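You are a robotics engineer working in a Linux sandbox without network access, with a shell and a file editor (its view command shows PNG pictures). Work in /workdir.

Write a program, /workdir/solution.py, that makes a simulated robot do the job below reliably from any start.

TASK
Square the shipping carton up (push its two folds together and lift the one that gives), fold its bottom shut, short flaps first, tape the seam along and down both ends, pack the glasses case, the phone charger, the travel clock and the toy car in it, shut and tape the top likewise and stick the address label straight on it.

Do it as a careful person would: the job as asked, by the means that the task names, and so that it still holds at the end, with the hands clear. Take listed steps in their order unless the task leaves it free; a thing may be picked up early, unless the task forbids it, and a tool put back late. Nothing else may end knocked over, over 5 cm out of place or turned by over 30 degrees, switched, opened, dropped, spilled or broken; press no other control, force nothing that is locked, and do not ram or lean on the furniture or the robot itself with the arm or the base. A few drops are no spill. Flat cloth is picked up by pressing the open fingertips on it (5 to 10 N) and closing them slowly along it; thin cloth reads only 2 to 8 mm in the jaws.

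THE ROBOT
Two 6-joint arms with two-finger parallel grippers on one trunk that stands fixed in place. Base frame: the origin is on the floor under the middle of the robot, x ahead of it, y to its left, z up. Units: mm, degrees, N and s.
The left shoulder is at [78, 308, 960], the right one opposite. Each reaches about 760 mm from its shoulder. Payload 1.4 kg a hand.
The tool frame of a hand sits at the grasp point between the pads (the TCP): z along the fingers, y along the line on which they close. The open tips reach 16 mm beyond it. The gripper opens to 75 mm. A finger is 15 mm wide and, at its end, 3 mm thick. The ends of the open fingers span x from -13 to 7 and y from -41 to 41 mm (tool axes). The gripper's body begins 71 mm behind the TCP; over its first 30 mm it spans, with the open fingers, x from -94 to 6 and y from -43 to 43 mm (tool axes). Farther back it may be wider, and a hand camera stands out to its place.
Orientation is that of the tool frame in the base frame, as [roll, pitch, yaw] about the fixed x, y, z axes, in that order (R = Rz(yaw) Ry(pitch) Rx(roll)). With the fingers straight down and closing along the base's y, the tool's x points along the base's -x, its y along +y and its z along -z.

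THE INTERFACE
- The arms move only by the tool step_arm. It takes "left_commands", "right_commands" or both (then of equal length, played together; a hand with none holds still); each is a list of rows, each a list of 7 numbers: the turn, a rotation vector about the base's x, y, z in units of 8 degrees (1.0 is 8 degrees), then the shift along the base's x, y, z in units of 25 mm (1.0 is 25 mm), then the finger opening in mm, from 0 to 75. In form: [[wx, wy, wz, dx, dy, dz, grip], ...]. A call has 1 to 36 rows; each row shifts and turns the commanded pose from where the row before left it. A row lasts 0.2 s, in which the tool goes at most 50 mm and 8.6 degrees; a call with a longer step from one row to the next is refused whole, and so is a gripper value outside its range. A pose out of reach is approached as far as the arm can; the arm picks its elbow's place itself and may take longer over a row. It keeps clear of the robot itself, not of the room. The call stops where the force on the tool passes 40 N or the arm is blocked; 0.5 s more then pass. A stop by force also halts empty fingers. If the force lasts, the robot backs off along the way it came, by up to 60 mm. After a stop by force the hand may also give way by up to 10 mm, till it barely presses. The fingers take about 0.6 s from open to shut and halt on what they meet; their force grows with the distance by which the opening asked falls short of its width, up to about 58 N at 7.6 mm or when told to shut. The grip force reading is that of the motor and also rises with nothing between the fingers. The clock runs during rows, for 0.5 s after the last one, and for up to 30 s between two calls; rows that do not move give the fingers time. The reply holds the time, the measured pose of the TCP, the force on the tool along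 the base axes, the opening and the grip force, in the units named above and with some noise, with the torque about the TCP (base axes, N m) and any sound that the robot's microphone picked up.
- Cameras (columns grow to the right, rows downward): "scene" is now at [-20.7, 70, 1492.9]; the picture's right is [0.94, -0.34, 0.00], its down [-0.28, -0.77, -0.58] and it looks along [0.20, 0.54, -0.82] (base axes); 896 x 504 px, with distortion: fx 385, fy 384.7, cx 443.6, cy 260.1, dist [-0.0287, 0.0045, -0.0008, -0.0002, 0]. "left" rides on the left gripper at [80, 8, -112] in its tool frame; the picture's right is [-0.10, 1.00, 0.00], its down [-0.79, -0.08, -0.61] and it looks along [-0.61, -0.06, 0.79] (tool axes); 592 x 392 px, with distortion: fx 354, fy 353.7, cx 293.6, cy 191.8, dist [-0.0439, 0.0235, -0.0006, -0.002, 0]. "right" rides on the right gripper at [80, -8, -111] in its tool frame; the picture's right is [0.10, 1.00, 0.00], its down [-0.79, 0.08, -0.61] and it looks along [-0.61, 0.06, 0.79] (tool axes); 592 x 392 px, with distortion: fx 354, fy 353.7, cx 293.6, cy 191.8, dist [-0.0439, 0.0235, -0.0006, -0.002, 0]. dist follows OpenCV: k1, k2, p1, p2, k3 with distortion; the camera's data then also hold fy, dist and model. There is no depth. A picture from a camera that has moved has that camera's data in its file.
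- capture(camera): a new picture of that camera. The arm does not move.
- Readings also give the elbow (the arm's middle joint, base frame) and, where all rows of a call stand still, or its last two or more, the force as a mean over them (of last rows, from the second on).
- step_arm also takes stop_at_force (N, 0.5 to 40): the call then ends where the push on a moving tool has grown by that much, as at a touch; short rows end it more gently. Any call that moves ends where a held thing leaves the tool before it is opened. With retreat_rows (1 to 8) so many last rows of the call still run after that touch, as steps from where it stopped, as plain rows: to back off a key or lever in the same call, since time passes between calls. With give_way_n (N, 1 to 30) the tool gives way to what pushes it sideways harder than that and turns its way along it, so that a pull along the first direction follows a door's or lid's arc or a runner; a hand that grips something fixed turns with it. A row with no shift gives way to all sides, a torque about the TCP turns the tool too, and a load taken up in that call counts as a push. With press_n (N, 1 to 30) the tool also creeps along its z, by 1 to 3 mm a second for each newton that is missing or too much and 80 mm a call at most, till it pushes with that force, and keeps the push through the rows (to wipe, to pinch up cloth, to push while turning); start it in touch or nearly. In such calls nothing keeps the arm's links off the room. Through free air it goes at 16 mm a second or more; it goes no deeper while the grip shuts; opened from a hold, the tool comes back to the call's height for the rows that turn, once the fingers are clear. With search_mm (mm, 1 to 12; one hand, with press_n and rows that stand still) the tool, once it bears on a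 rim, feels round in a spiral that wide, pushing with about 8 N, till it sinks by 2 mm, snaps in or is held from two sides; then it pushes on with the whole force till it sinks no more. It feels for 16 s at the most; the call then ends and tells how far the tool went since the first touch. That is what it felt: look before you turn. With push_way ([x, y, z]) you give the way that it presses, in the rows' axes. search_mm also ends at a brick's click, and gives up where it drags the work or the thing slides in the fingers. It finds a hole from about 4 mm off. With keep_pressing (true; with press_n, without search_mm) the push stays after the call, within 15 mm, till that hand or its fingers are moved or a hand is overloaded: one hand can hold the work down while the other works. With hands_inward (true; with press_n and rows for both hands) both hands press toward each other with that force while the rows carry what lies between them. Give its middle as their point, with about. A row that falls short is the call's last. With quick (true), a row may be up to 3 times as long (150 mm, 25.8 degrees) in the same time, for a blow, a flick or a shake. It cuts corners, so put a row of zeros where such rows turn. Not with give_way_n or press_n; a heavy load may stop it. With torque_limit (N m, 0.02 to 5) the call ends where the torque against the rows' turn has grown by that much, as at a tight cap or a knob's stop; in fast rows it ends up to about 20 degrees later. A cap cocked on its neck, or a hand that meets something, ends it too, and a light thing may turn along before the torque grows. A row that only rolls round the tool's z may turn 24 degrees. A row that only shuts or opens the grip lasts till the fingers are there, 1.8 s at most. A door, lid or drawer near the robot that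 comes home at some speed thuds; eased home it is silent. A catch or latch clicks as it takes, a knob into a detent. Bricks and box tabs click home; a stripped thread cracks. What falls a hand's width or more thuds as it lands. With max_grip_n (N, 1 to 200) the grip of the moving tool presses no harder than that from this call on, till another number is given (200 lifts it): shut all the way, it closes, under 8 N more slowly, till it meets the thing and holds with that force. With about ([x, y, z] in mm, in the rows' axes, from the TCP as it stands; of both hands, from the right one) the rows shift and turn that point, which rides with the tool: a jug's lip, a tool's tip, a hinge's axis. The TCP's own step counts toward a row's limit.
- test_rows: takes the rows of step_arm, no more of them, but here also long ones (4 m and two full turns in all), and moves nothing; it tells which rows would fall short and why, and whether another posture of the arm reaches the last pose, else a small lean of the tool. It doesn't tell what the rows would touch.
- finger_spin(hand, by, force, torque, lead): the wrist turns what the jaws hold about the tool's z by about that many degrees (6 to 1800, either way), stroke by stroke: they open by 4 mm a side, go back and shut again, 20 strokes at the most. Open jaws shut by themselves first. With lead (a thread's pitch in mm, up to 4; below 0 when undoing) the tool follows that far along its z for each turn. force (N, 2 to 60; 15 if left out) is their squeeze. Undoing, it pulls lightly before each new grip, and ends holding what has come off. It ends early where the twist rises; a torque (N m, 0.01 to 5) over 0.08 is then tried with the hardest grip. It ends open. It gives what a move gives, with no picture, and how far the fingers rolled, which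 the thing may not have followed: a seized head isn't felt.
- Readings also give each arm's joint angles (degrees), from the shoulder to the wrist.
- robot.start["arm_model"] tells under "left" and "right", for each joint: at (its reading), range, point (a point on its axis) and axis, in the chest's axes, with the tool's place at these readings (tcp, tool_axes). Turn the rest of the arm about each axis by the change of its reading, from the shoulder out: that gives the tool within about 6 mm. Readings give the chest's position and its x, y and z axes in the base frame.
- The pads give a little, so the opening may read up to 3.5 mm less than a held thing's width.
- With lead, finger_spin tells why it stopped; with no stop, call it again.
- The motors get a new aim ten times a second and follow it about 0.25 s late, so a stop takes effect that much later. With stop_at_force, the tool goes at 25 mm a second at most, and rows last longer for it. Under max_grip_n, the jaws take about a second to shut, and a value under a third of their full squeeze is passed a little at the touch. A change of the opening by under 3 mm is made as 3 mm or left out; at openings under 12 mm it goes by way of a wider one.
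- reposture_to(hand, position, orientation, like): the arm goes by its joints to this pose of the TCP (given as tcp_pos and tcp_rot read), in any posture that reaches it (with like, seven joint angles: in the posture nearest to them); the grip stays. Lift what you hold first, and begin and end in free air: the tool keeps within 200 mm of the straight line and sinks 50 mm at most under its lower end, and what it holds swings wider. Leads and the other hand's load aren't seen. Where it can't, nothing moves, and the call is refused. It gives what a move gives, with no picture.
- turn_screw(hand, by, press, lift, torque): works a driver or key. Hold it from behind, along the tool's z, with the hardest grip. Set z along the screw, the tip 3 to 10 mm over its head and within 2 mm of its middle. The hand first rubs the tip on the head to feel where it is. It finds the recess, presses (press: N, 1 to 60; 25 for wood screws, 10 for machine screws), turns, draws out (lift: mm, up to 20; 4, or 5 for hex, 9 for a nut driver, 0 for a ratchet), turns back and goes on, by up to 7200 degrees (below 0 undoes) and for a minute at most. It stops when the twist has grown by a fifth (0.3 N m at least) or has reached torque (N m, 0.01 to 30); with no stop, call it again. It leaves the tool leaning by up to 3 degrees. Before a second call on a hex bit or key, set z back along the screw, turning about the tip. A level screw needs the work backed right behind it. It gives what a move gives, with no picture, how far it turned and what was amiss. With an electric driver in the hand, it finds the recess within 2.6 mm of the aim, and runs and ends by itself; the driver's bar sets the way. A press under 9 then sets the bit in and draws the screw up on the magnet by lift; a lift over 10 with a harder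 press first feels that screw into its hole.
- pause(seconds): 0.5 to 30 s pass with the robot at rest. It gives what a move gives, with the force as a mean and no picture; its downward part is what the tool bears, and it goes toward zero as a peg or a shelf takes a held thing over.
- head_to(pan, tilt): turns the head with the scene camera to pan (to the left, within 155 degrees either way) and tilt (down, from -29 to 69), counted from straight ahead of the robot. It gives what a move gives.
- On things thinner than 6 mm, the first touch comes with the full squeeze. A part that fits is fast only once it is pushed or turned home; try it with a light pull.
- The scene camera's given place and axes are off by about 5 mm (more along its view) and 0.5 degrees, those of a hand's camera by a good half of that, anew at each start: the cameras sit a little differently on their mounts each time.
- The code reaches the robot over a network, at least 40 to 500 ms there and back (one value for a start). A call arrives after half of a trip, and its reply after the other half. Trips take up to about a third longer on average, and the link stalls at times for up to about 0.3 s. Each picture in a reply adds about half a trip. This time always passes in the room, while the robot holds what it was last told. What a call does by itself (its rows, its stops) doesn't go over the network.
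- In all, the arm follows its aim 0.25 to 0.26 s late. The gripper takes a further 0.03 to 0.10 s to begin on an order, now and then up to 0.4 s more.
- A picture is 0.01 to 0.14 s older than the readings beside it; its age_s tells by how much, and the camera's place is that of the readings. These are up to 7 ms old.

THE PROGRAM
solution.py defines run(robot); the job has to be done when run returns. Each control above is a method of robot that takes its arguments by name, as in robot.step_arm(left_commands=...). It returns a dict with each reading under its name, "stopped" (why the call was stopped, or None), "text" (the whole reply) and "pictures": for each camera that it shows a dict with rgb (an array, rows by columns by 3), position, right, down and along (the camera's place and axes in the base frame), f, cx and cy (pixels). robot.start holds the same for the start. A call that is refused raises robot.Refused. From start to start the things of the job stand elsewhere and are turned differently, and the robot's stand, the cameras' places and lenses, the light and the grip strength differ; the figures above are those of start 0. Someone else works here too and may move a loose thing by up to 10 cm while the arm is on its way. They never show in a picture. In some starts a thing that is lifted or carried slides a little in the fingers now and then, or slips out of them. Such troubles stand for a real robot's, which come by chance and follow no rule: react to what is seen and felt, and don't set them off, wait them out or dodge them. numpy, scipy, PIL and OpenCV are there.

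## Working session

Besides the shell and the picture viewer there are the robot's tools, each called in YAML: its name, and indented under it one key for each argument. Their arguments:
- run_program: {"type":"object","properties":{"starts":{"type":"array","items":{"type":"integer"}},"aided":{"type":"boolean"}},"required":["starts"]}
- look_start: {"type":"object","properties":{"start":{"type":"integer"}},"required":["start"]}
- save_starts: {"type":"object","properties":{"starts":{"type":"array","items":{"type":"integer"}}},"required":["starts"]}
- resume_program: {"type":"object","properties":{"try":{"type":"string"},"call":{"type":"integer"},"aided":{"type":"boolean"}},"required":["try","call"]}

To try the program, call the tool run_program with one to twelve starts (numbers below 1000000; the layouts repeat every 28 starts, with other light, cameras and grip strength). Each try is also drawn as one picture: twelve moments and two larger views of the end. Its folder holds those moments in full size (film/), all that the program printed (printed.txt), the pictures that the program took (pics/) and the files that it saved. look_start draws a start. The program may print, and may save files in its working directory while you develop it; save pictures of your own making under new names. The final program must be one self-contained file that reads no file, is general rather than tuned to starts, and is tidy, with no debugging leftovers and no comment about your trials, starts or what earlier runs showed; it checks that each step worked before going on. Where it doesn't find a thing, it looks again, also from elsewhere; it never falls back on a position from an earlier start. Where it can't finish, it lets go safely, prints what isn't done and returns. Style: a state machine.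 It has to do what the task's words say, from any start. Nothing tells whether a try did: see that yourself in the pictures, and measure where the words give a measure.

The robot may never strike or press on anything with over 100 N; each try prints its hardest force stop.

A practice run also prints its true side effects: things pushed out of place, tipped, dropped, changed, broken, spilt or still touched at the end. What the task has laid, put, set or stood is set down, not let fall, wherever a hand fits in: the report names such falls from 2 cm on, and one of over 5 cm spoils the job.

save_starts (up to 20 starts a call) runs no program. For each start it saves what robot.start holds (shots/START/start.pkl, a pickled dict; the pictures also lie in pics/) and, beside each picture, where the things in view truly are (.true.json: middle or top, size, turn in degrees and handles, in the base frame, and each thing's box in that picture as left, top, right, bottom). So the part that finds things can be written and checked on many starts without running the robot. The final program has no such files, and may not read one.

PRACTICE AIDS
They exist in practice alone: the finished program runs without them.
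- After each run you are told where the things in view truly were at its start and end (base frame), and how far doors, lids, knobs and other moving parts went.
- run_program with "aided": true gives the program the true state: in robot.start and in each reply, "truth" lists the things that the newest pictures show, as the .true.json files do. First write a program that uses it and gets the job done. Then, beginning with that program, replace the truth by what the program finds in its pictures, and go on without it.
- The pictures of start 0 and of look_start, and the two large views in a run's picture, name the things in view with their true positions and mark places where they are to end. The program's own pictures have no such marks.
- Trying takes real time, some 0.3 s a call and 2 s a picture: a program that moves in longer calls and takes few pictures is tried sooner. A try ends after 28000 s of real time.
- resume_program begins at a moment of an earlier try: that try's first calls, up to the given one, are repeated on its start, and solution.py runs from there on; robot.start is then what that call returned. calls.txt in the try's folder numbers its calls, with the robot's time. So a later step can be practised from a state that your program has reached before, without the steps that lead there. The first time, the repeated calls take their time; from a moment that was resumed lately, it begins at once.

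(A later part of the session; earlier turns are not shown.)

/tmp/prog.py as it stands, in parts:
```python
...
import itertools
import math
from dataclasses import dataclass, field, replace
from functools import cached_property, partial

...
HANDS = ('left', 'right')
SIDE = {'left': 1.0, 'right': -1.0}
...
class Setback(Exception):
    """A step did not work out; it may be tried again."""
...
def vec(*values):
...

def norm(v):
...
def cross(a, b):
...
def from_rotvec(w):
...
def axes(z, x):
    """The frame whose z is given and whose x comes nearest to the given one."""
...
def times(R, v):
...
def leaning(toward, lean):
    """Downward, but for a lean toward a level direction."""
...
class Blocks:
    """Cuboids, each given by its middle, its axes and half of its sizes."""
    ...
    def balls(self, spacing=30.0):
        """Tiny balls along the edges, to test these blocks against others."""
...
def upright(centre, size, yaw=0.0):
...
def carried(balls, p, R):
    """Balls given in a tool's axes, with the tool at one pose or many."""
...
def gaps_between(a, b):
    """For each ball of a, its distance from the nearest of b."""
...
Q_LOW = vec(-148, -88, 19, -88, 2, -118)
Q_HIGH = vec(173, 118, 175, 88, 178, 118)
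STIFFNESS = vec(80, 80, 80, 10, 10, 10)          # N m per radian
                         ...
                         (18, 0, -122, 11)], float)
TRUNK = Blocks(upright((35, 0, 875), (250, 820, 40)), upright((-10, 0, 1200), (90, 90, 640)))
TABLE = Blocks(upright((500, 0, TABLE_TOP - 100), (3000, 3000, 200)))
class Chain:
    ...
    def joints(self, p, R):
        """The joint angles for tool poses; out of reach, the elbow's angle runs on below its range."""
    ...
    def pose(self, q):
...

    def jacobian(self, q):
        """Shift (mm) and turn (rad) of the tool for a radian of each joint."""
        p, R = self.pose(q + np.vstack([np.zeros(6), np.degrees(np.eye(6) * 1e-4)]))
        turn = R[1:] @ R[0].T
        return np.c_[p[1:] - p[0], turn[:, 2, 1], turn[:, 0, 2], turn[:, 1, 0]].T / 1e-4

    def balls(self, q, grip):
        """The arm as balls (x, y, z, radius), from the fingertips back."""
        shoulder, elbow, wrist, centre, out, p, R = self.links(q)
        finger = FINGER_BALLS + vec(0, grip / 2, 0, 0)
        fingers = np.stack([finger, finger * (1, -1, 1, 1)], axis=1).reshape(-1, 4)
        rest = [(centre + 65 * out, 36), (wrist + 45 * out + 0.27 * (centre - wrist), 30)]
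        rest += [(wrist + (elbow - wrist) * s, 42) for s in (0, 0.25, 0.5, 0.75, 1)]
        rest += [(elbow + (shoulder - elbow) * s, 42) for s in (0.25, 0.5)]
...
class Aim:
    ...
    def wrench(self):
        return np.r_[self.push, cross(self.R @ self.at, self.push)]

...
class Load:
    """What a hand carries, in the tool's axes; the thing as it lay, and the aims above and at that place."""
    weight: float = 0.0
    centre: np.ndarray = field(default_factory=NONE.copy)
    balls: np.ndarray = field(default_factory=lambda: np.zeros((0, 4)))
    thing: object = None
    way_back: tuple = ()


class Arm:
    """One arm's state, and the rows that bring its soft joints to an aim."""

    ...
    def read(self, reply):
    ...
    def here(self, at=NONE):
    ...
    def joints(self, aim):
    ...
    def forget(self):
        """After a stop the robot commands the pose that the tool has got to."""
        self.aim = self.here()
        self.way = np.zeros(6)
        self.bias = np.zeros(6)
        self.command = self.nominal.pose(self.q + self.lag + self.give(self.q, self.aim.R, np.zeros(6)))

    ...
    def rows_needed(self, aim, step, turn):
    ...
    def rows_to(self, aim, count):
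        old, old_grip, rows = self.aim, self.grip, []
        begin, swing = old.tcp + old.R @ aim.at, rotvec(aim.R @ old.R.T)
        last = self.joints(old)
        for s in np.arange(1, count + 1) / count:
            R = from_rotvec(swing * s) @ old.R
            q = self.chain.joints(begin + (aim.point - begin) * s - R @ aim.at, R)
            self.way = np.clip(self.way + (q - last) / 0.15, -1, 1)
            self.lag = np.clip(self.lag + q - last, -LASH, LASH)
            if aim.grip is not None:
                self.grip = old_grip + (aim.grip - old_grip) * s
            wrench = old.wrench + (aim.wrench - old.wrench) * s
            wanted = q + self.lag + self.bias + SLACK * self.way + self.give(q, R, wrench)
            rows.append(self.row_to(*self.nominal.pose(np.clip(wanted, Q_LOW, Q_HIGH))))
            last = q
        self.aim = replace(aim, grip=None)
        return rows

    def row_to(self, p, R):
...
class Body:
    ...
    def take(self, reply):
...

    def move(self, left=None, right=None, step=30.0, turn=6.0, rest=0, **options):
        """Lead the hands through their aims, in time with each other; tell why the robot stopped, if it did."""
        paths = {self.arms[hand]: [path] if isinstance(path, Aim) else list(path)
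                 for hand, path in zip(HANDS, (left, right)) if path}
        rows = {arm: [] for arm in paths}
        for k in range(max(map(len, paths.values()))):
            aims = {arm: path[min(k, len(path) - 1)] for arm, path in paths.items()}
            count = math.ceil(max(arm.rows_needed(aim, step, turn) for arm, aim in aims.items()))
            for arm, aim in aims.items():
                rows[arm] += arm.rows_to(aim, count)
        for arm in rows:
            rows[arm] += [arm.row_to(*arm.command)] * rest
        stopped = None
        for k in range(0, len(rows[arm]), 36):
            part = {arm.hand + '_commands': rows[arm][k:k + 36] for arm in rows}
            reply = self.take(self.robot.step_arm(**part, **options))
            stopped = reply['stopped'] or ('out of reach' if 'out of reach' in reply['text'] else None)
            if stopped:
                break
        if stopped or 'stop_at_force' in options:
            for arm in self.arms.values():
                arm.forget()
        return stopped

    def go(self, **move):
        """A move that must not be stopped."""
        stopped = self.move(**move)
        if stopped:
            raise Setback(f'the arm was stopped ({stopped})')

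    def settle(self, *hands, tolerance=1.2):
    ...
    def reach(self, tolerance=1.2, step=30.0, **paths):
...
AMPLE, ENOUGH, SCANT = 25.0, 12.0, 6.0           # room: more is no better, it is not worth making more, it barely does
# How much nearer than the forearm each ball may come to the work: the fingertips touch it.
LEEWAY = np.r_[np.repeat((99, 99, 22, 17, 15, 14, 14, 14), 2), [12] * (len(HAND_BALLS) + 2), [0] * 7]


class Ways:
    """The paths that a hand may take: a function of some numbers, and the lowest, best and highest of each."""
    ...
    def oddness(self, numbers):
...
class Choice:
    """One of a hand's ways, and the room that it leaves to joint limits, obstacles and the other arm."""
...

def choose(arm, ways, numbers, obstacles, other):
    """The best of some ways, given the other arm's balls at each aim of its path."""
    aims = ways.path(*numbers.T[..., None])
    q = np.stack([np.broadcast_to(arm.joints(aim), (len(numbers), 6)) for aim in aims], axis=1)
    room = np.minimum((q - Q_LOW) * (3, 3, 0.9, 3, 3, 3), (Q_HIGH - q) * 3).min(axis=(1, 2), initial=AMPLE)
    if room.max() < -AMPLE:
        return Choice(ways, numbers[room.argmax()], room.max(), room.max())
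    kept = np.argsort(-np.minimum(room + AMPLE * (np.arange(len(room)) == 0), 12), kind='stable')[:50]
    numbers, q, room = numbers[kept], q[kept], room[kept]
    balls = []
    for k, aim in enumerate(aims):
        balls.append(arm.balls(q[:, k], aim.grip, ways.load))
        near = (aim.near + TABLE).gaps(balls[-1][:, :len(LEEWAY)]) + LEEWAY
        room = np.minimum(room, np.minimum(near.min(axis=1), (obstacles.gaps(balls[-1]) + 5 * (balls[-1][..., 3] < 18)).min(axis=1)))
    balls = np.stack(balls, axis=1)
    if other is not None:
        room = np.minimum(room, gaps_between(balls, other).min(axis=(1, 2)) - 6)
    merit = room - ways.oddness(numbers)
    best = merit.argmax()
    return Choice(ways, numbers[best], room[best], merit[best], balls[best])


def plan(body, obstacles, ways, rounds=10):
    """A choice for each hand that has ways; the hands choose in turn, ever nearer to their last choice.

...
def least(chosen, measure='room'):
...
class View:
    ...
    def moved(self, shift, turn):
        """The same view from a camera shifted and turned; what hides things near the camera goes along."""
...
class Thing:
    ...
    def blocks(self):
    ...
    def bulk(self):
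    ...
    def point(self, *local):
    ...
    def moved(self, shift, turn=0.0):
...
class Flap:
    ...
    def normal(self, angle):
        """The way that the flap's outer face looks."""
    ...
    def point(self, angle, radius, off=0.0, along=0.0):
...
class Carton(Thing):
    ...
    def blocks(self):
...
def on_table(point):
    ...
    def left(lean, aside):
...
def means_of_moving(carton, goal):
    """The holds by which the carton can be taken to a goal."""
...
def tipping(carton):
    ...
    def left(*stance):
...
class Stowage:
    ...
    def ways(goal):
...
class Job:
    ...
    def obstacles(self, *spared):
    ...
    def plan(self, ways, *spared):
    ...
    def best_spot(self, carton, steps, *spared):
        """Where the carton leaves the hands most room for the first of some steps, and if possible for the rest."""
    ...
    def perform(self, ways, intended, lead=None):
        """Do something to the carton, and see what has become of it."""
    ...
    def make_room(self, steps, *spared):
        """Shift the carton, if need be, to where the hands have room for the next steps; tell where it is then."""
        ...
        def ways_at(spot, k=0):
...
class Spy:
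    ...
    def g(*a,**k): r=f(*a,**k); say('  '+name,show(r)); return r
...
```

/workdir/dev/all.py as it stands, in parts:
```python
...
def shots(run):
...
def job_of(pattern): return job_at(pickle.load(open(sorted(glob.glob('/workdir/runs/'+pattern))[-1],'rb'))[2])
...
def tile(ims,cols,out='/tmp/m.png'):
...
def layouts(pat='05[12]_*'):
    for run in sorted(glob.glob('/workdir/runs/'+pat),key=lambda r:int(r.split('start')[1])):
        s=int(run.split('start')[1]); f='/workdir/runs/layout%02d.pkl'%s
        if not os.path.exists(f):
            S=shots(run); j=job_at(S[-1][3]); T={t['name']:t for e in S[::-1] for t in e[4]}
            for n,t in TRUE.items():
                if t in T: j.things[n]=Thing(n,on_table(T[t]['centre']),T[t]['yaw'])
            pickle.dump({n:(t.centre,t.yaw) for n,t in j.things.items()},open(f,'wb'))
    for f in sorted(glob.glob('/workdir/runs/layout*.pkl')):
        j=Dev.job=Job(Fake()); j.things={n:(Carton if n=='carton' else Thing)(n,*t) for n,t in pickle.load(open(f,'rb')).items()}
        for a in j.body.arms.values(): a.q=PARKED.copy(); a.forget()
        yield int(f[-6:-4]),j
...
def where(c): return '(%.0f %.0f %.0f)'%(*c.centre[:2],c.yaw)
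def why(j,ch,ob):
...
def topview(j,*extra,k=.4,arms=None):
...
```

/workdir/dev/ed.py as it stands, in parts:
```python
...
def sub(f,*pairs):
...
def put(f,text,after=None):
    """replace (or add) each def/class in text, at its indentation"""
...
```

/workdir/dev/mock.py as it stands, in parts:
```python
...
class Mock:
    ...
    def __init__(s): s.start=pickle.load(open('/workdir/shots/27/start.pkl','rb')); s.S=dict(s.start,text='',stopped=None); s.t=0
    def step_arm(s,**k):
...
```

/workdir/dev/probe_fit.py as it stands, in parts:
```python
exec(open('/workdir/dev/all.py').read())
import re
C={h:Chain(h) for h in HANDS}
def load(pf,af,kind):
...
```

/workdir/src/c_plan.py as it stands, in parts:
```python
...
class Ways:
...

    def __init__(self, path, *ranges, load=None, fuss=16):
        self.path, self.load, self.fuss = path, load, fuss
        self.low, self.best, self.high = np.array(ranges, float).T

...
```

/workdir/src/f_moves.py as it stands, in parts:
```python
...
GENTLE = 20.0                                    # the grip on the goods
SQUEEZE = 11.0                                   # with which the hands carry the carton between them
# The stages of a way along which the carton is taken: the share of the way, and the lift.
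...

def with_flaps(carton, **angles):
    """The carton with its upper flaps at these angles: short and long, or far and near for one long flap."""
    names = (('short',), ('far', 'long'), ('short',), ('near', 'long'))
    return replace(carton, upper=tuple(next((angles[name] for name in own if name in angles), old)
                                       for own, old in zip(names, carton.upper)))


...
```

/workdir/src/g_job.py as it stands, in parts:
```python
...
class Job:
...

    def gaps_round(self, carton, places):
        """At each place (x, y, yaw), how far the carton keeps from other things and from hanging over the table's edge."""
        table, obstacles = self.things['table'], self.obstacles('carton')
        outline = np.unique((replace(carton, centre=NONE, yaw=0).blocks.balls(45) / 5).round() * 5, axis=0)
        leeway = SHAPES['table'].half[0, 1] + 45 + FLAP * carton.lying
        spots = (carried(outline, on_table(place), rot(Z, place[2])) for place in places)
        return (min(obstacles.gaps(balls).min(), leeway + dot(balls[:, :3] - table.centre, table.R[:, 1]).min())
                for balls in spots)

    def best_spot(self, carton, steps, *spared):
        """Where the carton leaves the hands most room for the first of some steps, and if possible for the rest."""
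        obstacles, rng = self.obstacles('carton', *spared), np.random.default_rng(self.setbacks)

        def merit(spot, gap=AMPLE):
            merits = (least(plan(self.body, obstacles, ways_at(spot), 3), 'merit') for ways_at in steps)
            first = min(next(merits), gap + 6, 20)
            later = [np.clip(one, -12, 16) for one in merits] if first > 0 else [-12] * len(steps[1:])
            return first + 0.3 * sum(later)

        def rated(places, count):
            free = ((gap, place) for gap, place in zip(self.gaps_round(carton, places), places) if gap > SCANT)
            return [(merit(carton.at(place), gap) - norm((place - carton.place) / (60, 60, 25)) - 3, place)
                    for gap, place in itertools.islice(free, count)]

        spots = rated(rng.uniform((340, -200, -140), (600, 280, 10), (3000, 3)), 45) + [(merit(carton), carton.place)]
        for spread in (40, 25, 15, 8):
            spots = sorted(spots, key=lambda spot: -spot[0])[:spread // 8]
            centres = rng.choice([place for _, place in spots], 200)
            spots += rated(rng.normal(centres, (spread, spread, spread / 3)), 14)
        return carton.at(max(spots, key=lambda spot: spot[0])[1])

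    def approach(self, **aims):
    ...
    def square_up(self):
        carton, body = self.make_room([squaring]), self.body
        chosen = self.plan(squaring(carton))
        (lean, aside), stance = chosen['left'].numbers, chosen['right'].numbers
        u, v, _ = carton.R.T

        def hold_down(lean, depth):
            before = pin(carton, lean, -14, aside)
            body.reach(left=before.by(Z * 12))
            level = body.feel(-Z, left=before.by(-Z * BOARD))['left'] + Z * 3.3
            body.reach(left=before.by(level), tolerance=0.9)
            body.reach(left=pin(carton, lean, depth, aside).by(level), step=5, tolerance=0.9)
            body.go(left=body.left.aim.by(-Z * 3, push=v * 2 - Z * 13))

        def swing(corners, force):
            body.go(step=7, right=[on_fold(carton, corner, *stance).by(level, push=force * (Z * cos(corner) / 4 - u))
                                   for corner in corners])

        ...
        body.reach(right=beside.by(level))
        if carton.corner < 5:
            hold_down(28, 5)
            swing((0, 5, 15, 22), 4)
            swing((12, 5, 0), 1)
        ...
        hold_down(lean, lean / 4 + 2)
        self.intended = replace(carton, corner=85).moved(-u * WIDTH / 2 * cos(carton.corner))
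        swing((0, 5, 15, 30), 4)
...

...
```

```bash
cd /workdir && dev/L "" 420; cat > /tmp/a.py <<'E'
exec(open('/workdir/dev/probe_fit.py').read())
LQ=pickle.load(open('/workdir/runs/076_start27/left.pkl','rb'))
for meas in (0,1):
    R={}; allg=[]
    for (p,k,short),(lp,lr) in zip(load('/workdir/runs/probes2.pkl','/workdir/runs/076_start27/answers.pkl',1),LQ):
        if k is not None and k<0: continue
        kk=-1 if k is None else max(0,round(k-short/1.86))
        ql=C['left'].joints(vec(*lp),Rotation.from_euler('xyz',lr,degrees=True).as_matrix()) if meas else p['Q']['left'][0]
        A,B=C['left'].balls(ql,p['G']['left']),C['right'].balls(p['Q']['right'][kk],p['G']['right']); g=gaps_between(A,B)
        allg.append(g.min())
        for i in (g.argmin(),gaps_between(B,A).argmin()): R.setdefault(i//2*2 if i<16 else 16 if i<25 else i,[]).append(g.min())
    print(np.percentile(allg,[0,10,50,90,99,100]))
for i in sorted(R): print(i,len(R[i]),np.percentile(R[i],[0,10,50,90,100]))
E
python3 /tmp/a.py
```

```text
home 372.6 [380.6, 249.3, 948.1] [3.9, -0.6, 0.9] [378.7, -250.1, 950.7] [-1.6, 0.1, -0.3] None []
over 375.3 [378.4, 102.7, 782.2] [-2.8, 1.4, 0.8] [377.2, -131.9, 783.2] [-2.4, -0.8, 0.6] None []
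press 377.5 [382.3, 99.6, 763.7] [-0.4, 0.7, 7.3] [382.5, -129.2, 767.1] [-0.2, -1.7, 10.7] None []
up 379.4 [382.2, 99.5, 763.6] [0.0, 1.6, 7.2] [376.7, -132.2, 828.7] [-0.7, -0.4, -1.6] None []
out and back 381.6 [382.2, 99.5, 763.6] [0.1, 1.3, 9.0] [380.3, -5.1, 838.4] [-2.7, -2.8, -1.2] None ['right hand out of reach, approached as far as the arm can: row 7 (row 7: the arm would meet the other arm; short by 14.0 mm and 0.0 degrees)']
still 383.0 [382.2, 99.5, 763.6] [-0.6, 1.1, 8.1] [380.3, -5.0, 838.4] [-2.3, -2.6, -0.6] None []
out 383.9 [382.2, 99.5, 763.6] [-1.5, 0.6, 8.0] [380.3, -5.0, 838.4] [-1.9, -2.0, 0.1] None ['right hand out of reach, approached as far as the arm can: row 1 (row 1: the arm would meet the other arm; short by 20.0 mm and 0.0 degrees)']
still 385.3 [382.2, 99.5, 763.6] [0.2, 0.9, 8.4] [380.3, -5.0, 838.4] [-2.6, -1.3, -0.4] None []
back 387.1 [382.2, 99.5, 763.6] [-0.5, 2.6, 10.7] [377.5, -102.4, 832.8] [2.0, 2.1, -0.3] None []
press 389.1 [382.3, 99.5, 763.6] [-0.2, 0.3, 9.6] [381.6, -100.2, 767.9] [-0.8, -1.0, 11.3] None []
up,out,back,press 392.2 [382.2, 99.5, 763.6] [-0.8, -0.5, 11.1] [380.2, -4.3, 839.2] [-1.5, -2.2, -0.8] None ['right hand out of reach, approached as far as the arm can: row 12 (row 12: the arm would meet the other arm; short by 20.0 mm and 0.0 degrees)']
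still 393.6 [382.2, 99.5, 763.6] [-1.7, 0.6, 10.2] [380.2, -4.2, 839.3] [-2.1, -0.8, -0.1] None []
[-37.2 -23.6 -12.1   6.7  13.6  33.4]
[-36.9 -24.  -11.4   7.1  14.7  32.6]
0 28 [-19.9 -18.8  -6.4   4.4   7.5]
2 20 [-23.  -21.  -16.    1.2   5.4]
4 27 [-24.1 -21.7 -17.    1.2   7.1]
6 23 [-27.2 -22.7 -16.9   2.3   6.3]
8 39 [-30.7 -25.  -19.1   2.3   9.6]
10 42 [-32.  -24.2 -19.1   9.9  32.6]
12 55 [-31.6 -24.3 -19.    4.2  16. ]
14 215 [-32.  -25.6 -18.6   4.2  13.3]
16 204 [-32.7 -25.6 -17.9   4.5  15.6]
25 6 [-19.5 -18.7 -11.8  -5.1  -3.8]
26 31 [-20.4 -11.1  -1.1   3.5  10.2]
27 181 [-36.9 -27.2 -19.5  -3.2  17.7]
28 2 [-27.2 -26.5 -23.9 -21.2 -20.6]
29 1 [-6.6 -6.6 -6.6 -6.6 -6.6]
30 273 [-23.2 -10.3   0.7   9.8  17.7]
31 12 [-15.7  -9.8   1.6   3.    4.3]
32 24 [ 0.6  4.8  8.7 13.1 14.7]
33 12 [-15.7 -11.7  -3.6   9.9  12.4]
34 11 [-23.2 -19.9  -8.4  13.5  32.6]
35 2 [12.4 12.5 12.9 13.2 13.3]
37 3 [ 3.1  4.   7.5 10.3 11. ]
38 1 [0.4 0.4 0.4 0.4 0.4]
```

```bash
cd /workdir
cp -r src src_074; cat > /tmp/e.py <<'E'
import sys; sys.path.insert(0,'/workdir/dev')
from ed import *
sub('arms','TRUNK = Blocks(upright((35, 0, 875), (250, 820, 40)), upright((-10, 0, 1200), (90, 90, 640)))',
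'''TRUNK = Blocks(upright((35, 0, 826), (260, 864, 62)), upright((-10, 0, 1200), (90, 90, 700)),
               *(upright((60, 300 * side, 900), (100, 100, 100)) for side in SIDE.values()))''',
'        return np.r_[self.push, cross(self.R @ self.at, self.push)]','        return wrench_of(self.push, times(self.R, self.at))',
'''        self.command = self.nominal.pose(self.q + self.lag + self.give(self.q, self.aim.R, np.zeros(6)))''',
'''        self.command = self.nominal.pose(self.q + self.lag + self.give(self.q, self.load.wrench(self.aim.R)))''',
'self.give(q, R, wrench)\n','self.give(q, wrench + self.load.wrench(R))\n',
'''    way_back: tuple = ()
''','''    way_back: tuple = ()

    def wrench(self, R):
        return wrench_of(Z * self.weight, R @ self.centre)
''')
put('maths','''
def wrench_of(force, lever):
    return np.concatenate(np.broadcast_arrays(force, cross(lever, force)), axis=-1)
''',after='leaning')
sub('maths','import math\n','import math\nimport re\n')
put('arms','''
    def jacobian(self, q):
        """Shift (mm) and turn (rad) of the tool for a radian of each joint."""
        p, R = self.pose(q[..., None, :] + np.vstack([np.zeros(6), np.degrees(np.eye(6) * 1e-4)]))
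        turn = R[..., 1:, :, :] @ np.swapaxes(R[..., :1, :, :], -1, -2)
        return np.concatenate([p[..., 1:, :] - p[..., :1, :], turn[..., [2, 0, 1], [1, 2, 0]]], axis=-1) / 1e-4

    def give(self, q, wrench):
        """How far the joints yield when the tool exerts a wrench."""
        if not wrench.any():
            return np.zeros(6)
        return np.degrees(times(self.chain.jacobian(q), wrench) / 1000 / STIFFNESS)
''')
put('arms','''
    def take_back(self, rows):
        """Strike rows that were not run from the command."""
        p, R = self.command
        for row in rows[::-1]:
            p, R = p - 25 * vec(*row[3:6]), from_rotvec(-8 * vec(*row[:3])) @ R
        self.forget()
        self.command = p, R
''',after='row_to')
put('arms','''
    def move(self, left=None, right=None, step=30.0, turn=6.0, rest=0, **options):
        """Lead the hands through their aims, in time with each other; tell why the robot stopped, if it did."""
        paths = {self.arms[hand]: [path] if isinstance(path, Aim) else list(path)
                 for hand, path in zip(HANDS, (left, right)) if path}
        rows = {arm: [] for arm in paths}
        for k in range(max(map(len, paths.values()))):
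            aims = {arm: path[min(k, len(path) - 1)] for arm, path in paths.items()}
            count = math.ceil(max(arm.rows_needed(aim, step, turn) for arm, aim in aims.items()))
            for arm, aim in aims.items():
                rows[arm] += arm.rows_to(aim, count)
        for arm in rows:
            rows[arm] += [arm.row_to(*arm.command)] * rest
        for k in range(0, len(rows[arm]), 36):
            stopped = self.send({arm: rows[arm][k:] for arm in rows}, options)
            if stopped:
                return stopped
        return None

    def send(self, rows, options):
        """Run as many rows as one call takes. A stop resets both commands, a row out of reach only its own hand's."""
        reply = self.take(self.robot.step_arm(**{arm.hand + '_commands': rows[arm][:36] for arm in rows}, **options))
        short = dict(re.findall(r'(left|right) hand out of reach[^:]*: row (\\d+)', reply['text']))
        for hand, arm in self.arms.items():
            if reply['stopped'] or hand in short:
                arm.forget()
            elif short:
                arm.take_back(rows.get(arm, [])[min(map(int, short.values())):])
        return reply['stopped'] or short and 'out of reach'
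''')
put('plan','''
def choose(arm, ways, numbers, obstacles, other):
    """The best of some ways, given the other arm's balls at each aim of its path."""
    aims, load = ways.path(*numbers.T[..., None]), ways.load or arm.load
    q = np.stack([np.broadcast_to(arm.joints(aim), (len(numbers), 6)) for aim in aims], axis=1)
    room = np.minimum((q - Q_LOW) * (3, 3, 0.9, 3, 3, 3), (Q_HIGH - q) * 3).min(axis=(1, 2), initial=AMPLE)
    if room.max() < -AMPLE:
        return Choice(ways, numbers[room.argmax()], room.max(), room.max())
    kept = np.argsort(-np.minimum(room + AMPLE * (np.arange(len(room)) == 0), 12), kind='stable')[:50]
    wrenches = [np.broadcast_to(aim.wrench + load.wrench(aim.R), (len(numbers), 6)) for aim in aims]
    numbers, q, room = numbers[kept], q[kept], room[kept]
    balls = np.stack([arm.balls(q[:, k], aim.grip, load) for k, aim in enumerate(aims)], axis=1)
    # The robot keeps itself clear of where it is told to be, which under a push is not where it is.
    told = arm.nominal.balls(q + arm.give(q, np.stack(wrenches, axis=1)[kept]), 0)[..., GUARDED, :]
    gaps = [(aim.near + TABLE).gaps(balls[:, k, :len(LEEWAY)]) + LEEWAY for k, aim in enumerate(aims)]
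    gaps += [obstacles.gaps(balls) + 5 * (balls[..., 3] < 18), TRUNK.gaps(told)]
    balls = np.concatenate([balls, told], axis=-2)
    if other is not None:
        gaps.append(gaps_between(balls, other) - 8)
    room = np.min([room, *(gap.reshape(len(room), -1).min(axis=1) for gap in gaps)], axis=0)
    merit = room - ways.oddness(numbers)
    best = merit.argmax()
    return Choice(ways, numbers[best], room[best], merit[best], balls[best])
''')
sub('plan','''[0] * 7]
''','''[0] * 7]
GUARDED = [25, 26, 27, 30, 31, 32]               # the balls of wrist and camera
''')
E
python3 /tmp/e.py; grep -n "stop_at_force\|\.give(" src/*.py; cat > /tmp/a.py <<'E'
exec(open('/workdir/dev/all.py').read())
ims=[]
for n,j in layouts('074_*'):
    im=topview(j,k=.17); cv2.putText(im,str(n),(3,14),0,.5,(0,0,255)); ims.append(im)
tile(ims,5)
E
python3 /tmp/a.py
```

```text
src/b_arms.py:161:        self.command = self.nominal.pose(self.q + self.lag + self.give(self.q, self.load.wrench(self.aim.R)))
src/b_arms.py:185:            wanted = q + self.lag + self.bias + SLACK * self.way + self.give(q, wrench + self.load.wrench(R))
src/c_plan.py:51:    told = arm.nominal.balls(q + arm.give(q, np.stack(wrenches, axis=1)[kept]), 0)[..., GUARDED, :]
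```

View /tmp/m.png

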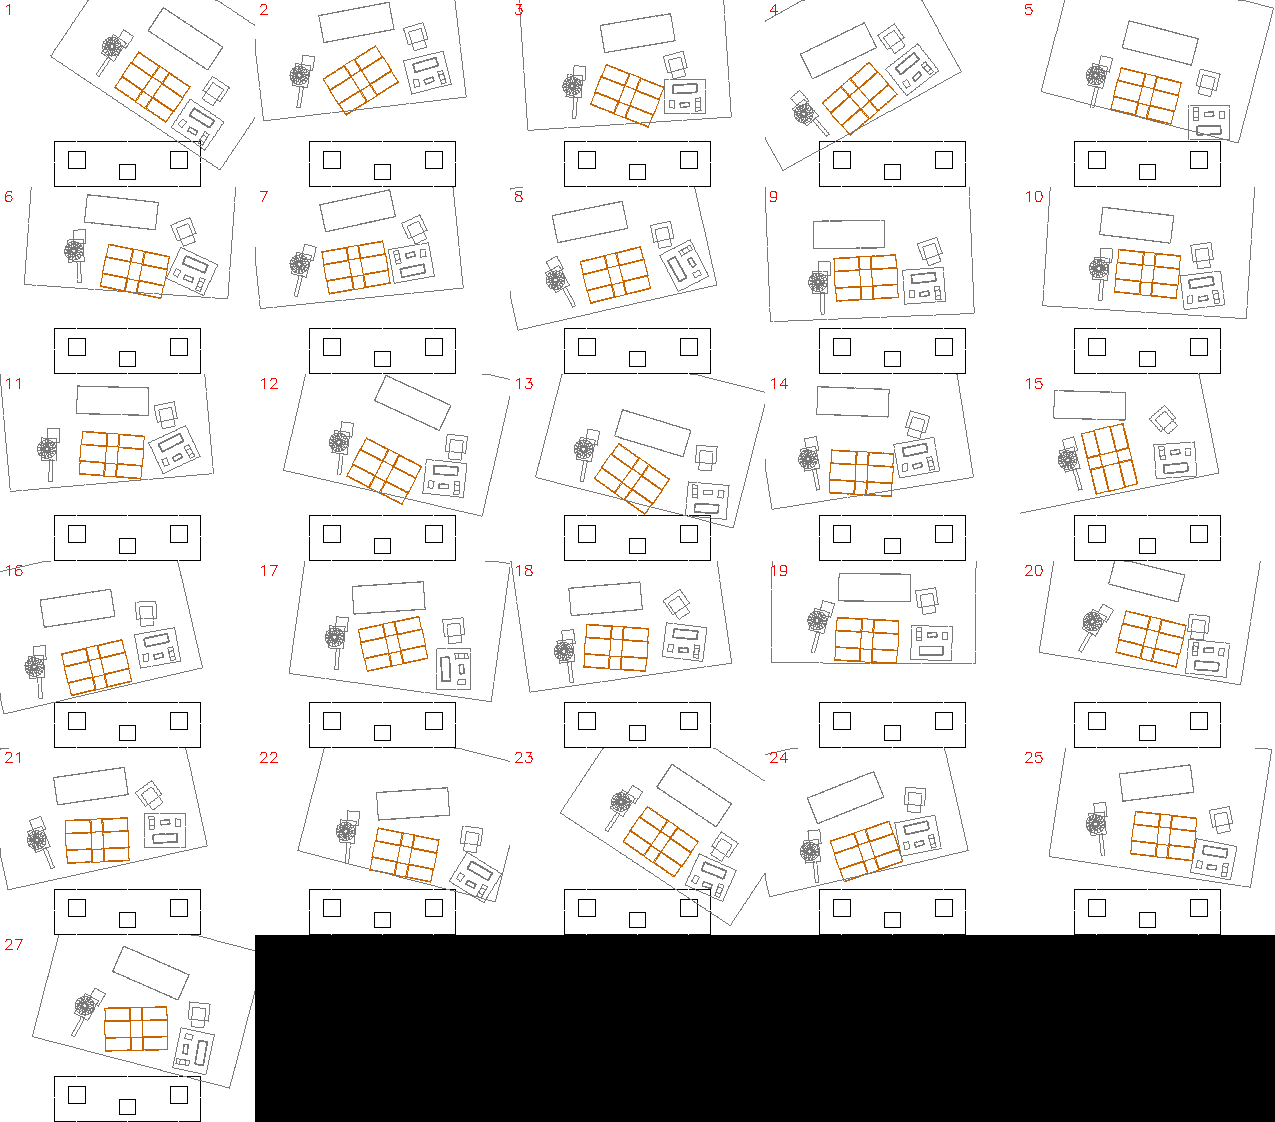

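```bash
cd /workdir && cat > /tmp/e.py <<'E'
import sys; sys.path.insert(0,'/workdir/dev')
from ed import *
sub('plan','''    def __init__(self, path, *ranges, load=None, fuss=16):
        self.path, self.load, self.fuss = path, load, fuss''','''    def __init__(self, path, *ranges, load=None, fuss=16, room=AMPLE):
        self.path, self.load, self.fuss, self.room = path, load, fuss, np.clip(room, -AMPLE, AMPLE)''',
'initial=AMPLE)','initial=ways.room)')
put('things','''
    def opened(self, corner):
        """The lying carton with its walls swung up, and its lowest wall where it was."""
        return replace(self, corner=corner).moved(self.R[:, 0] * WIDTH / 2 * (cos(corner) - cos(self.corner)))
''',after='with_flap')
put('moves','''
def squaring(carton, table, obstacles):
    """The left hand holds the lower layer down, the right pushes its fold toward the other and lifts it."""
    def left(lean, aside):
        return [pin(carton, 28, -20, aside), pin(carton, 28, 5, aside).by(near=carton.opened(22).blocks, push=PIN),
                pin(carton, lean, -20, aside),
                *(pin(carton, lean, lean / 4, aside).by(near=carton.opened(corner).blocks, push=PIN)
                  for corner in (50, 90, 135))]

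    def right(*lean):
        return [on_fold(carton, 0, *lean).by(carton.R[:, 0] * 20),
                *(on_fold(carton, corner, *lean, 3) for corner in (22, 0, 50, 90, 150))]

    spots = np.array([left(30, 0)[0].point, right(30, 0)[0].point])
    room = min(inside_edge(table, spots) + 3, obstacles.gaps(carton.opened(135).blocks.balls()).min())
    return {'left': Ways(left, (32, 46, 55), (-10, 0, 35), room=room), 'right': Ways(right, (18, 25, 40), (-10, 0, 40))}

def on_fold(carton, corner, lean, aside, force=0.0):
    """An open hand's lower fingertip behind the right fold, when the walls have opened so far."""
    u, v, _ = carton.R.T
    foot = carton.point((LENGTH - WIDTH * cos(carton.corner)) / 2, -28, 2)
    out = (WIDTH - 3) * cos(corner) + max(0, corner - 60) * 0.25
    up = WIDTH * sin(corner) - min(corner / 4, 13)
    return Aim(foot + u * out + Z * up, axes(leaning(-u, lean) + v * sin(aside), -v), TIP - Y * 38,
               force * (Z * cos(corner) / 4 - u), 75)
''')
sub('moves','SQUEEZE = 11.0','PIN = Z * -13                                    # the push that holds the flat carton down\nSQUEEZE = 11.0')
put('things','''
def inside_edge(table, points):
    """How far some points all stay inside the table's front edge."""
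    return SHAPES['table'].half[0, 1] + dot(points - table.centre, table.R[:, 1]).min()
''',after='on_table')
put('job','''
    def gaps_round(self, carton, places):
        """At each place (x, y, yaw), how far the carton keeps from other things and its middle part from the edge."""
        table, obstacles = self.things['table'], self.obstacles('carton')
        outline = np.unique((replace(carton, centre=NONE, yaw=0).blocks.balls(45) / 5).round() * 5, axis=0)
        for place in places:
            balls = carried(outline, on_table(place), rot(Z, place[2]))
            yield min(obstacles.gaps(balls).min(), inside_edge(table, 0.55 * on_table(place) + 0.45 * balls[:, :3]))

    def shift_carton(self, goal):
        """Take the carton to a goal, or by one hold to a place from which that is easier."""
        carton, rng = self.things['carton'], np.random.default_rng(self.setbacks)

        def is_free(begin, end):
            gaps = list(self.gaps_round(carton, np.linspace(begin, end, 9)))
            return min(gaps) >= min(gaps[0] - 2, SCANT)

        def way_left(place):
            return norm((goal.place - place) * (1, 1, 3)) + 300 * (not is_free(place, goal.place))

        shares = rng.uniform(0, 1, (150, 1))
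        places = goal.place + shares * (carton.place - goal.place + rng.normal(0, (60, 60, 10), (150, 3)))
        places = [place for place in (goal.place, *places)
                  if abs(place[2] - carton.yaw) <= 100 and is_free(carton.place, place)]
        for place in sorted(places, key=way_left)[::3]:
            stop = replace(carton, corner=goal.corner).at(place)
            ways = means_of_moving(carton, stop)
            if ways and self.room(ways) >= SCANT:
                return self.perform(ways, stop)
        raise Setback('the hands cannot shift the carton')
''')
sub('job','''        carton, body = self.make_room([squaring]), self.body
        chosen = self.plan(squaring(carton))''','''        ways_at = partial(squaring, table=self.things['table'], obstacles=self.obstacles('carton'))
        carton, body = self.make_room([ways_at, lambda spot: tipping(spot.opened(75))]), self.body
        chosen = self.plan(ways_at(carton))''',
'push=v * 2 - Z * 13','push=PIN + v * 2',
'''            body.go(step=7, right=[on_fold(carton, corner, *stance).by(level, push=force * (Z * cos(corner) / 4 - u))
                                   for corner in corners])''','''            body.go(step=7, right=[on_fold(carton, corner, *stance, force).by(level) for corner in corners])''',
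'replace(carton, corner=85).moved(-u * WIDTH / 2 * cos(carton.corner))','carton.opened(78)')
E
python3 /tmp/e.py && python3 dev/build.py STOP=fold_short_flaps && (timeout 570 python3 dev/mock.py 1,2,3,4,5,6,7,8,9,10,11,12,13 > /tmp/m1.txt 2>&1 & timeout 570 python3 dev/mock.py 14,15,16,17,18,19,20,21,22,23,24,25,27 > /tmp/m2.txt 2>&1; wait); cat /tmp/m1.txt /tmp/m2.txt | cut -c1-250
```

```text
1 |su >(493 -123 -74) 25 17 |to 25 sim 113 cpu 18
2 |su 14 |to 25 sim 97 cpu 2
3 |su 14 |to 25 sim 97 cpu 2
4 |su >(447 192 -74) 25 9 |to 21 sim 111 cpu 12
5 |su >(443 -8 -121) 25 17 |to 25 sim 110 cpu 19
6 |su >(516 -34 -115) 25 17 |to 25 sim 110 cpu 17
7 |su >(492 175 -66) 25 SETBACK the hands have no room ['square_up', '_p', 'g', 'plan'] sim 18 cpu 8
8 |su 17 |to 21 sim 97 cpu 2
9 |su SETBACK the hands have no room ['square_up', '_p', 'g', 'plan'] sim 4 cpu 7
10 |su SETBACK the hands have no room ['square_up', '_p', 'g', 'plan'] sim 4 cpu 8
11 |su 17 |to >(446 184 -61) 25 25 sim 118 cpu 36
12 |su >(444 -33 -132) 25 11 |to 25 sim 111 cpu 14
13 |su 13 |to 15 sim 98 cpu 3
  NOWAY [ -5. -30.  80.  50.  90.   0.] 82@38 [ 82.  53.  97. -45. 158. 105.] 19@27 [ -5. -30.  80.  50.  90.  -0.] [ -5. -30.  80.  50.  90.  -0.]
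14 |su >(424 184 -95) 25 7 |to >(411 201 -74) 19 25 sim 132 cpu 55
15 |su >(462 191 -76) SETBACK the hands cannot shift the carton ['square_up', 'make_room', '_s', 'shift_carton'] sim 4 cpu 8
16 |su >(466 181 -62) 25 12 |to 25 sim 113 cpu 14
17 |su >(483 -62 -108) 25 17 |to 23 sim 110 cpu 21
18 |su >(492 81 -66) 25 17 |to 25 sim 111 cpu 17
19 |su >(550 120 -81) 25 SETBACK the hands have no room ['square_up', '_p', 'g', 'plan'] sim 17 cpu 8
20 |su >(512 -21 -116) 25 17 |to 25 sim 110 cpu 16
21 |su 12 |to 17 sim 97 cpu 16
22 |su >(442 -157 -80) 25 16 |to 25 sim 113 cpu 17
23 |su 13 |to 25 sim 97 cpu 2
24 |su >(458 199 -59) 25 >(458 199 -59) 25 SETBACK the hands have no room ['square_up', '_p', 'g', 'plan'] sim 31 cpu 10
25 |su >(497 -62 -74) 25 17 |to 25 sim 110 cpu 20
27 |su >(464 -76 -117) 25 17 |to 25 sim 111 cpu 17
```

```bash
cd /workdir && cat > dev/sq.py <<'E'
exec(open('/workdir/dev/all.py').read())
want=[int(a) for a in sys.argv[1].split(',')] if sys.argv[1]!='all' else range(28)
for n,j in layouts():
    if n not in want: continue
    c=j.things['carton']; ob=j.obstacles('carton'); f=partial(squaring,table=j.things['table'],obstacles=ob)
    for s in (c,None):
        s=s or j.best_spot(c,[f]); w=f(s); ch=plan(j.body,ob,w)
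        print(n,where(s),'room %.0f'%least(ch),'lim %.0f'%min(x.ways.room for x in ch.values()),'gap %.0f'%next(j.gaps_round(c,[s.place])),why(j,ch,ob),flush=True)
        if least(ch)>=12: break
E
python3 dev/sq.py 2,4,7,9,10,14,15,19,24
```

```text
2 (526 128 -58) room 14 lim 14 gap 67 l[50 -1] 14:near12@1 16:arm18@5 | r[27 35] 16:lo2@4 16:arm27@5
4 (419 193 -49) room -20 lim -2 gap 42 l[46  0] -20:ob27@2 7:arm33@5 14:near12@1 | r[32 27] 5:ob5@0 7:arm34@5 20:lo2@0
4 (447 192 -74) room 9 lim 20 gap 9 l[36  3] 10:ob27@2 12:arm25@5 16:near12@1 | r[38 23] 9:lo2@5 12:arm27@5 12:ob7@0
7 (526 156 -80) room -2 lim 0 gap 21 l[46  0] 6:arm18@5 14:near12@1 | r[36 35] -2:ob3@0 -1:lo2@5 6:arm27@5
7 (492 175 -66) room -4 lim -4 gap 28 l[46  0] 9:arm18@5 14:near12@1 | r[29 36] 7:ob5@0 7:lo2@5 9:arm27@5
9 (465 155 -87) room 0 lim 0 gap 25 l[42  0] 0:ob26@2 14:near12@1 19:arm18@5 | r[32 24] 2:ob5@0 4:lo2@5 19:arm27@5
9 (465 155 -87) room 0 lim 0 gap 25 l[42  0] 0:ob26@2 14:near12@1 19:arm18@5 | r[32 24] 2:ob5@0 4:lo2@5 19:arm27@5
10 (489 -0 -96) room -2 lim 0 gap 14 l[46  0] 13:ob26@2 14:near12@1 | r[25  1] -2:ob3@0 1:lo2@5
10 (489 -0 -96) room -2 lim 0 gap 14 l[46  0] 13:ob26@2 14:near12@1 | r[25  1] -2:ob3@0 1:lo2@5
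14 (416 183 -93) room -0 lim -0 gap 15 l[33 -8] -0:ob25@2 11:near12@1 16:arm30@4 | r[37 16] 13:ob5@0 13:lo2@5 16:arm27@4
14 (424 184 -95) room 7 lim 10 gap 13 l[32 -5] 7:ob26@2 9:arm30@4 12:near12@1 | r[36 20] 8:lo2@5 9:arm27@4 12:ob5@0
15 (501 223 14) room -286 lim 25 gap 29 r[18 33] -286:lo2@0 -42:ob32@4 -35:tab32@2
15 (462 191 -76) room 0 lim 0 gap 21 l[43 -2] 0:ob26@2 11:arm18@5 13:near12@1 | r[36 30] 9:ob5@0 9:lo2@5 11:arm27@5
19 (532 151 -93) room -7 lim -7 gap 42 l[46  0] 4:arm18@5 14:near12@1 | r[40 35] 3:lo2@5 4:arm27@5 23:ob11@0
19 (550 120 -81) room -0 lim -0 gap 33 l[46  0] 7:arm18@5 14:near12@1 | r[33 36] 5:ob5@0 6:lo2@5 7:arm27@5
24 (392 153 -71) room -20 lim -18 gap 7 l[ 39 -10] -20:ob27@2 10:near12@1 | r[27 11] -2:ob3@0 -0:lo2@5
24 (458 199 -59) room 0 lim 0 gap 11 l[44 -2] 0:ob27@2 10:arm18@5 14:near12@1 | r[27 35] 8:ob5@0 8:lo2@5 10:arm27@5
```

```bash
cd /workdir && sed -n '52,100p' runs/074_start21/log.txt | grep -v "stops so far" | cut -c1-200; python3 - <<'E'
exec(open('/workdir/dev/all.py').read())
print([(e[0],e[1]) for e in shots('/workdir/runs/074_start21') if e[0]>47])
j=job_of('074_start21/s0108*'); a=j.body.left; print(a.q,a.here().point,a.here().R,a.width); b=a.balls(a.q)
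for n,t in j.things.items(): g=t.bulk.gaps(b); print(n,g.min().round(),g.argmin(),end='; ')
print(TRUNK.gaps(b).min())
E
ls runs/074_start21/film
```

```text
  seen 113 (435 203 -41.1) L c47 [0 0 0 0] -> (469 191 -45.9) L c44 [0 0 0 0] 0.32 err [  48.   57. -124.] 0.1 
  seen 113 (435 203 -41.1) S c90 [0 0 0 0] -> (455 187 -44.4) S c48 [0 0 0 0] 0.92 err [-5.  7.  1.] 1.6 
  seen 113 (435 203 -41.1) L c47 [0 0 0 0] -> (413 315 -46.2) L c8 [0 0 0 0] 0.26 err [ -22.  196. -124.] -0.2 
== fold_short_flaps 113 t 252.4 cpu 45.1
  plan l 25/25 [ 2 -4  0  0  0] r 20/11 [-22  55   0  -4   1]
118 perf l -1,-1,-2 p0 w40 r 2,2,0 p0 w40 rw=70 C=332,130,866/-59/90
  seen 120 (408 154 -65.9) S c90 [0 0 0 0] -> (403 154 -57.3) S c71 [0 0 0 0] 0.79 err [-4.  6.  1.] 1.7 
  seen 120 (455 187 -44.4) S c48 [0 0 0 0] -> (403 154 -57.3) S c71 [0 0 0 0] 0.79 err [-4.  6.  1.] 1.7 
SETBACK the carton is out of square ['fold_short_flaps']
[(49, 'scene'), (89, 'scene'), (95, 'scene'), (100, 'scene'), (106, 'scene'), (113, 'scene'), (116, 'scene'), (120, 'scene')]
[  4.   22.3  87.5  42.6  66.3 -34. ] [498.  228.2 944.2] [[-0.6  0.7  0.4]
 [ 0.6  0.7 -0.4]
 [-0.5 -0.  -0.9]] 13.3
carton 71.0 0; gun 224.0 27; clock 418.0 1; case 373.0 1; car 363.0 1; tray 347.0 1; charger 506.0 1; label 381.0 1; feeder 359.0 1; leaflet 244.0 0; table 355.0 38; 93.34513854980469
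00_0s.png
01_23s.png
02_40s.png
03_62s.png
04_78s.png
05_101s.png
06_120s.png
07_153s.png
08_197s.png
09_230s.png
10_275s.png
11_294s.png
```

```bash
cd /workdir && python3 dev/build.py RESUME='runs/074_start21/s0100*' FILM=perform,left STOP=fold_short_flaps STRICT=1
```

```text
Traceback (most recent call last):
  File "/workdir/dev/build.py", line 7, in <module>
    src+='\nSTOP=%r; FILM=%r; RESUME=%r; FIRST=%r; STRICT=%s\n'%(o.get('STOP','').split(','),[f for f in o.get('FILM','').split(',') if f],o.get('RESUME') and '/workdir/'+glob.glob(o['RESUME'])[0],o.get('FIRST'),o.get('STRICT','1'))
                                                                                                                                                                           ~~~~~~~~~~~~~~~~~~~~~~^^^
IndexError: list index out of range
```

resume_program:
  try: "074_start21"
  call: 100
  aided: true

```text
start 21: the program ran to its end; ended at 291 s after 47 calls; force stops 0; side effects: none; picture: runs/077_start21/film.png
truly, at the start (base frame, mm): shipping carton middle [459.0, 247.0, 742.0], turned -89.0 degrees; glasses case middle [469.0, -222.0, 762.0], turned 93.0 degrees; shipping carton inside top [415.0, 246.0, 818.0], turned -89.0 degrees; phone charger middle [561.0, -297.0, 758.0], turned 87.0 degrees; travel clock middle [563.0, -221.0, 772.0], turned 96.0 degrees; toy car middle [561.0, -143.0, 763.0], turned 94.0 degrees; address label middle [703.0, -145.0, 815.0], turned -53.0 degrees; shipping carton front bottom flap middle [370.0, 245.0, 742.0], turned to 0.0 degrees (shut 90.0, open 0.0); shipping carton left bottom flap middle [373.0, 280.0, 748.0], turned to 0.0 degrees (shut 90.0, open 0.0); shipping carton back bottom flap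 middle [374.0, 95.0, 751.0], turned to 0.0 degrees (shut 90.0, open 0.0); shipping carton left wall middle [458.0, 282.0, 748.0], turned to 2.0 degrees (shut 90.0, open 0.0); shipping carton right bottom flap middle [379.0, 60.0, 744.0], turned to -0.0 degrees (shut 90.0, open 0.0); shipping carton back wall middle [463.0, 97.0, 751.0], turned to 178.0 degrees (shut 90.0, open 0.0); shipping carton right wall middle [464.0, 62.0, 744.0], turned to 2.0 degrees (shut 90.0, open 0.0); shipping carton left top flap middle [543.0, 285.0, 748.0], turned to 0.0 degrees (shut 90.0, open 0.0); shipping carton front top flap middle [548.0, 250.0, 742.0], turned to 0.0 degrees (shut 90.0, open 0.0)
truly, at the end (base frame, mm): shipping carton middle [313.0, 191.0, 742.0], turned -40.0 degrees; glasses case middle [469.0, -222.0, 762.0], turned 93.0 degrees; shipping carton inside top [285.0, 156.0, 818.0], turned -40.0 degrees; phone charger middle [561.0, -297.0, 758.0], turned 87.0 degrees; travel clock middle [563.0, -221.0, 772.0], turned 96.0 degrees; toy car middle [561.0, -143.0, 763.0], turned 94.0 degrees; address label middle [703.0, -145.0, 815.0], turned -53.0 degrees
truly, parts that move: shipping carton front bottom flap turns from 90 (shut) to 0 (open) degrees: 0 at the start, 0 to 1.2 on the way, 1.2 at the end; shipping carton left bottom flap turns from 90 (shut) to 0 (open) degrees: 0 at the start, -0.1 to 0 on the way, -0.1 at the end; shipping carton back bottom flap turns from 90 (shut) to 0 (open) degrees: 0 at the start, -0.6 to 0 on the way, -0.6 at the end; shipping carton left wall turns from 90 (shut) to 0 (open) degrees: 2 at the start, 2 to 110.2 on the way, 31.1 at the end; shipping carton right bottom flap turns from 90 (shut) to 0 (open) degrees: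 -0 at the start, -0 to 1 on the way, 1 at the end; shipping carton back wall turns from 90 (shut) to 0 (open) degrees: 178 at the start, 69.8 to 178 on the way, 148.9 at the end; shipping carton right wall turns from 90 (shut) to 0 (open) degrees: 2 at the start, 2 to 110.2 on the way, 31.1 at the end; shipping carton left top flap turns from 90 (shut) to 0 (open) degrees: 0 at the start, 0 to 0 on the way, 0 at the end
47 square_up the hands cannot shift the carton
```

```bash
cd /workdir && dev/L "" 200; python3 dev/film.py 077_start21 100 200 150 0.85
```

```text
== look_round 0 t 0 cpu 0.5
== calibrate 3 t 222.4 cpu 6.9
== square_up 47 t 287.6 cpu 10.9
SETBACK the hands cannot shift the carton ['square_up', 'make_room', 'shift_carton']Traceback (most recent call last):
  File "/workdir/dev/film.py", line 12, in <module>
    tile(ims,min(len(ims),1300//ims[0].shape[1]))
                                ~~~^^^
IndexError: list index out of range
```

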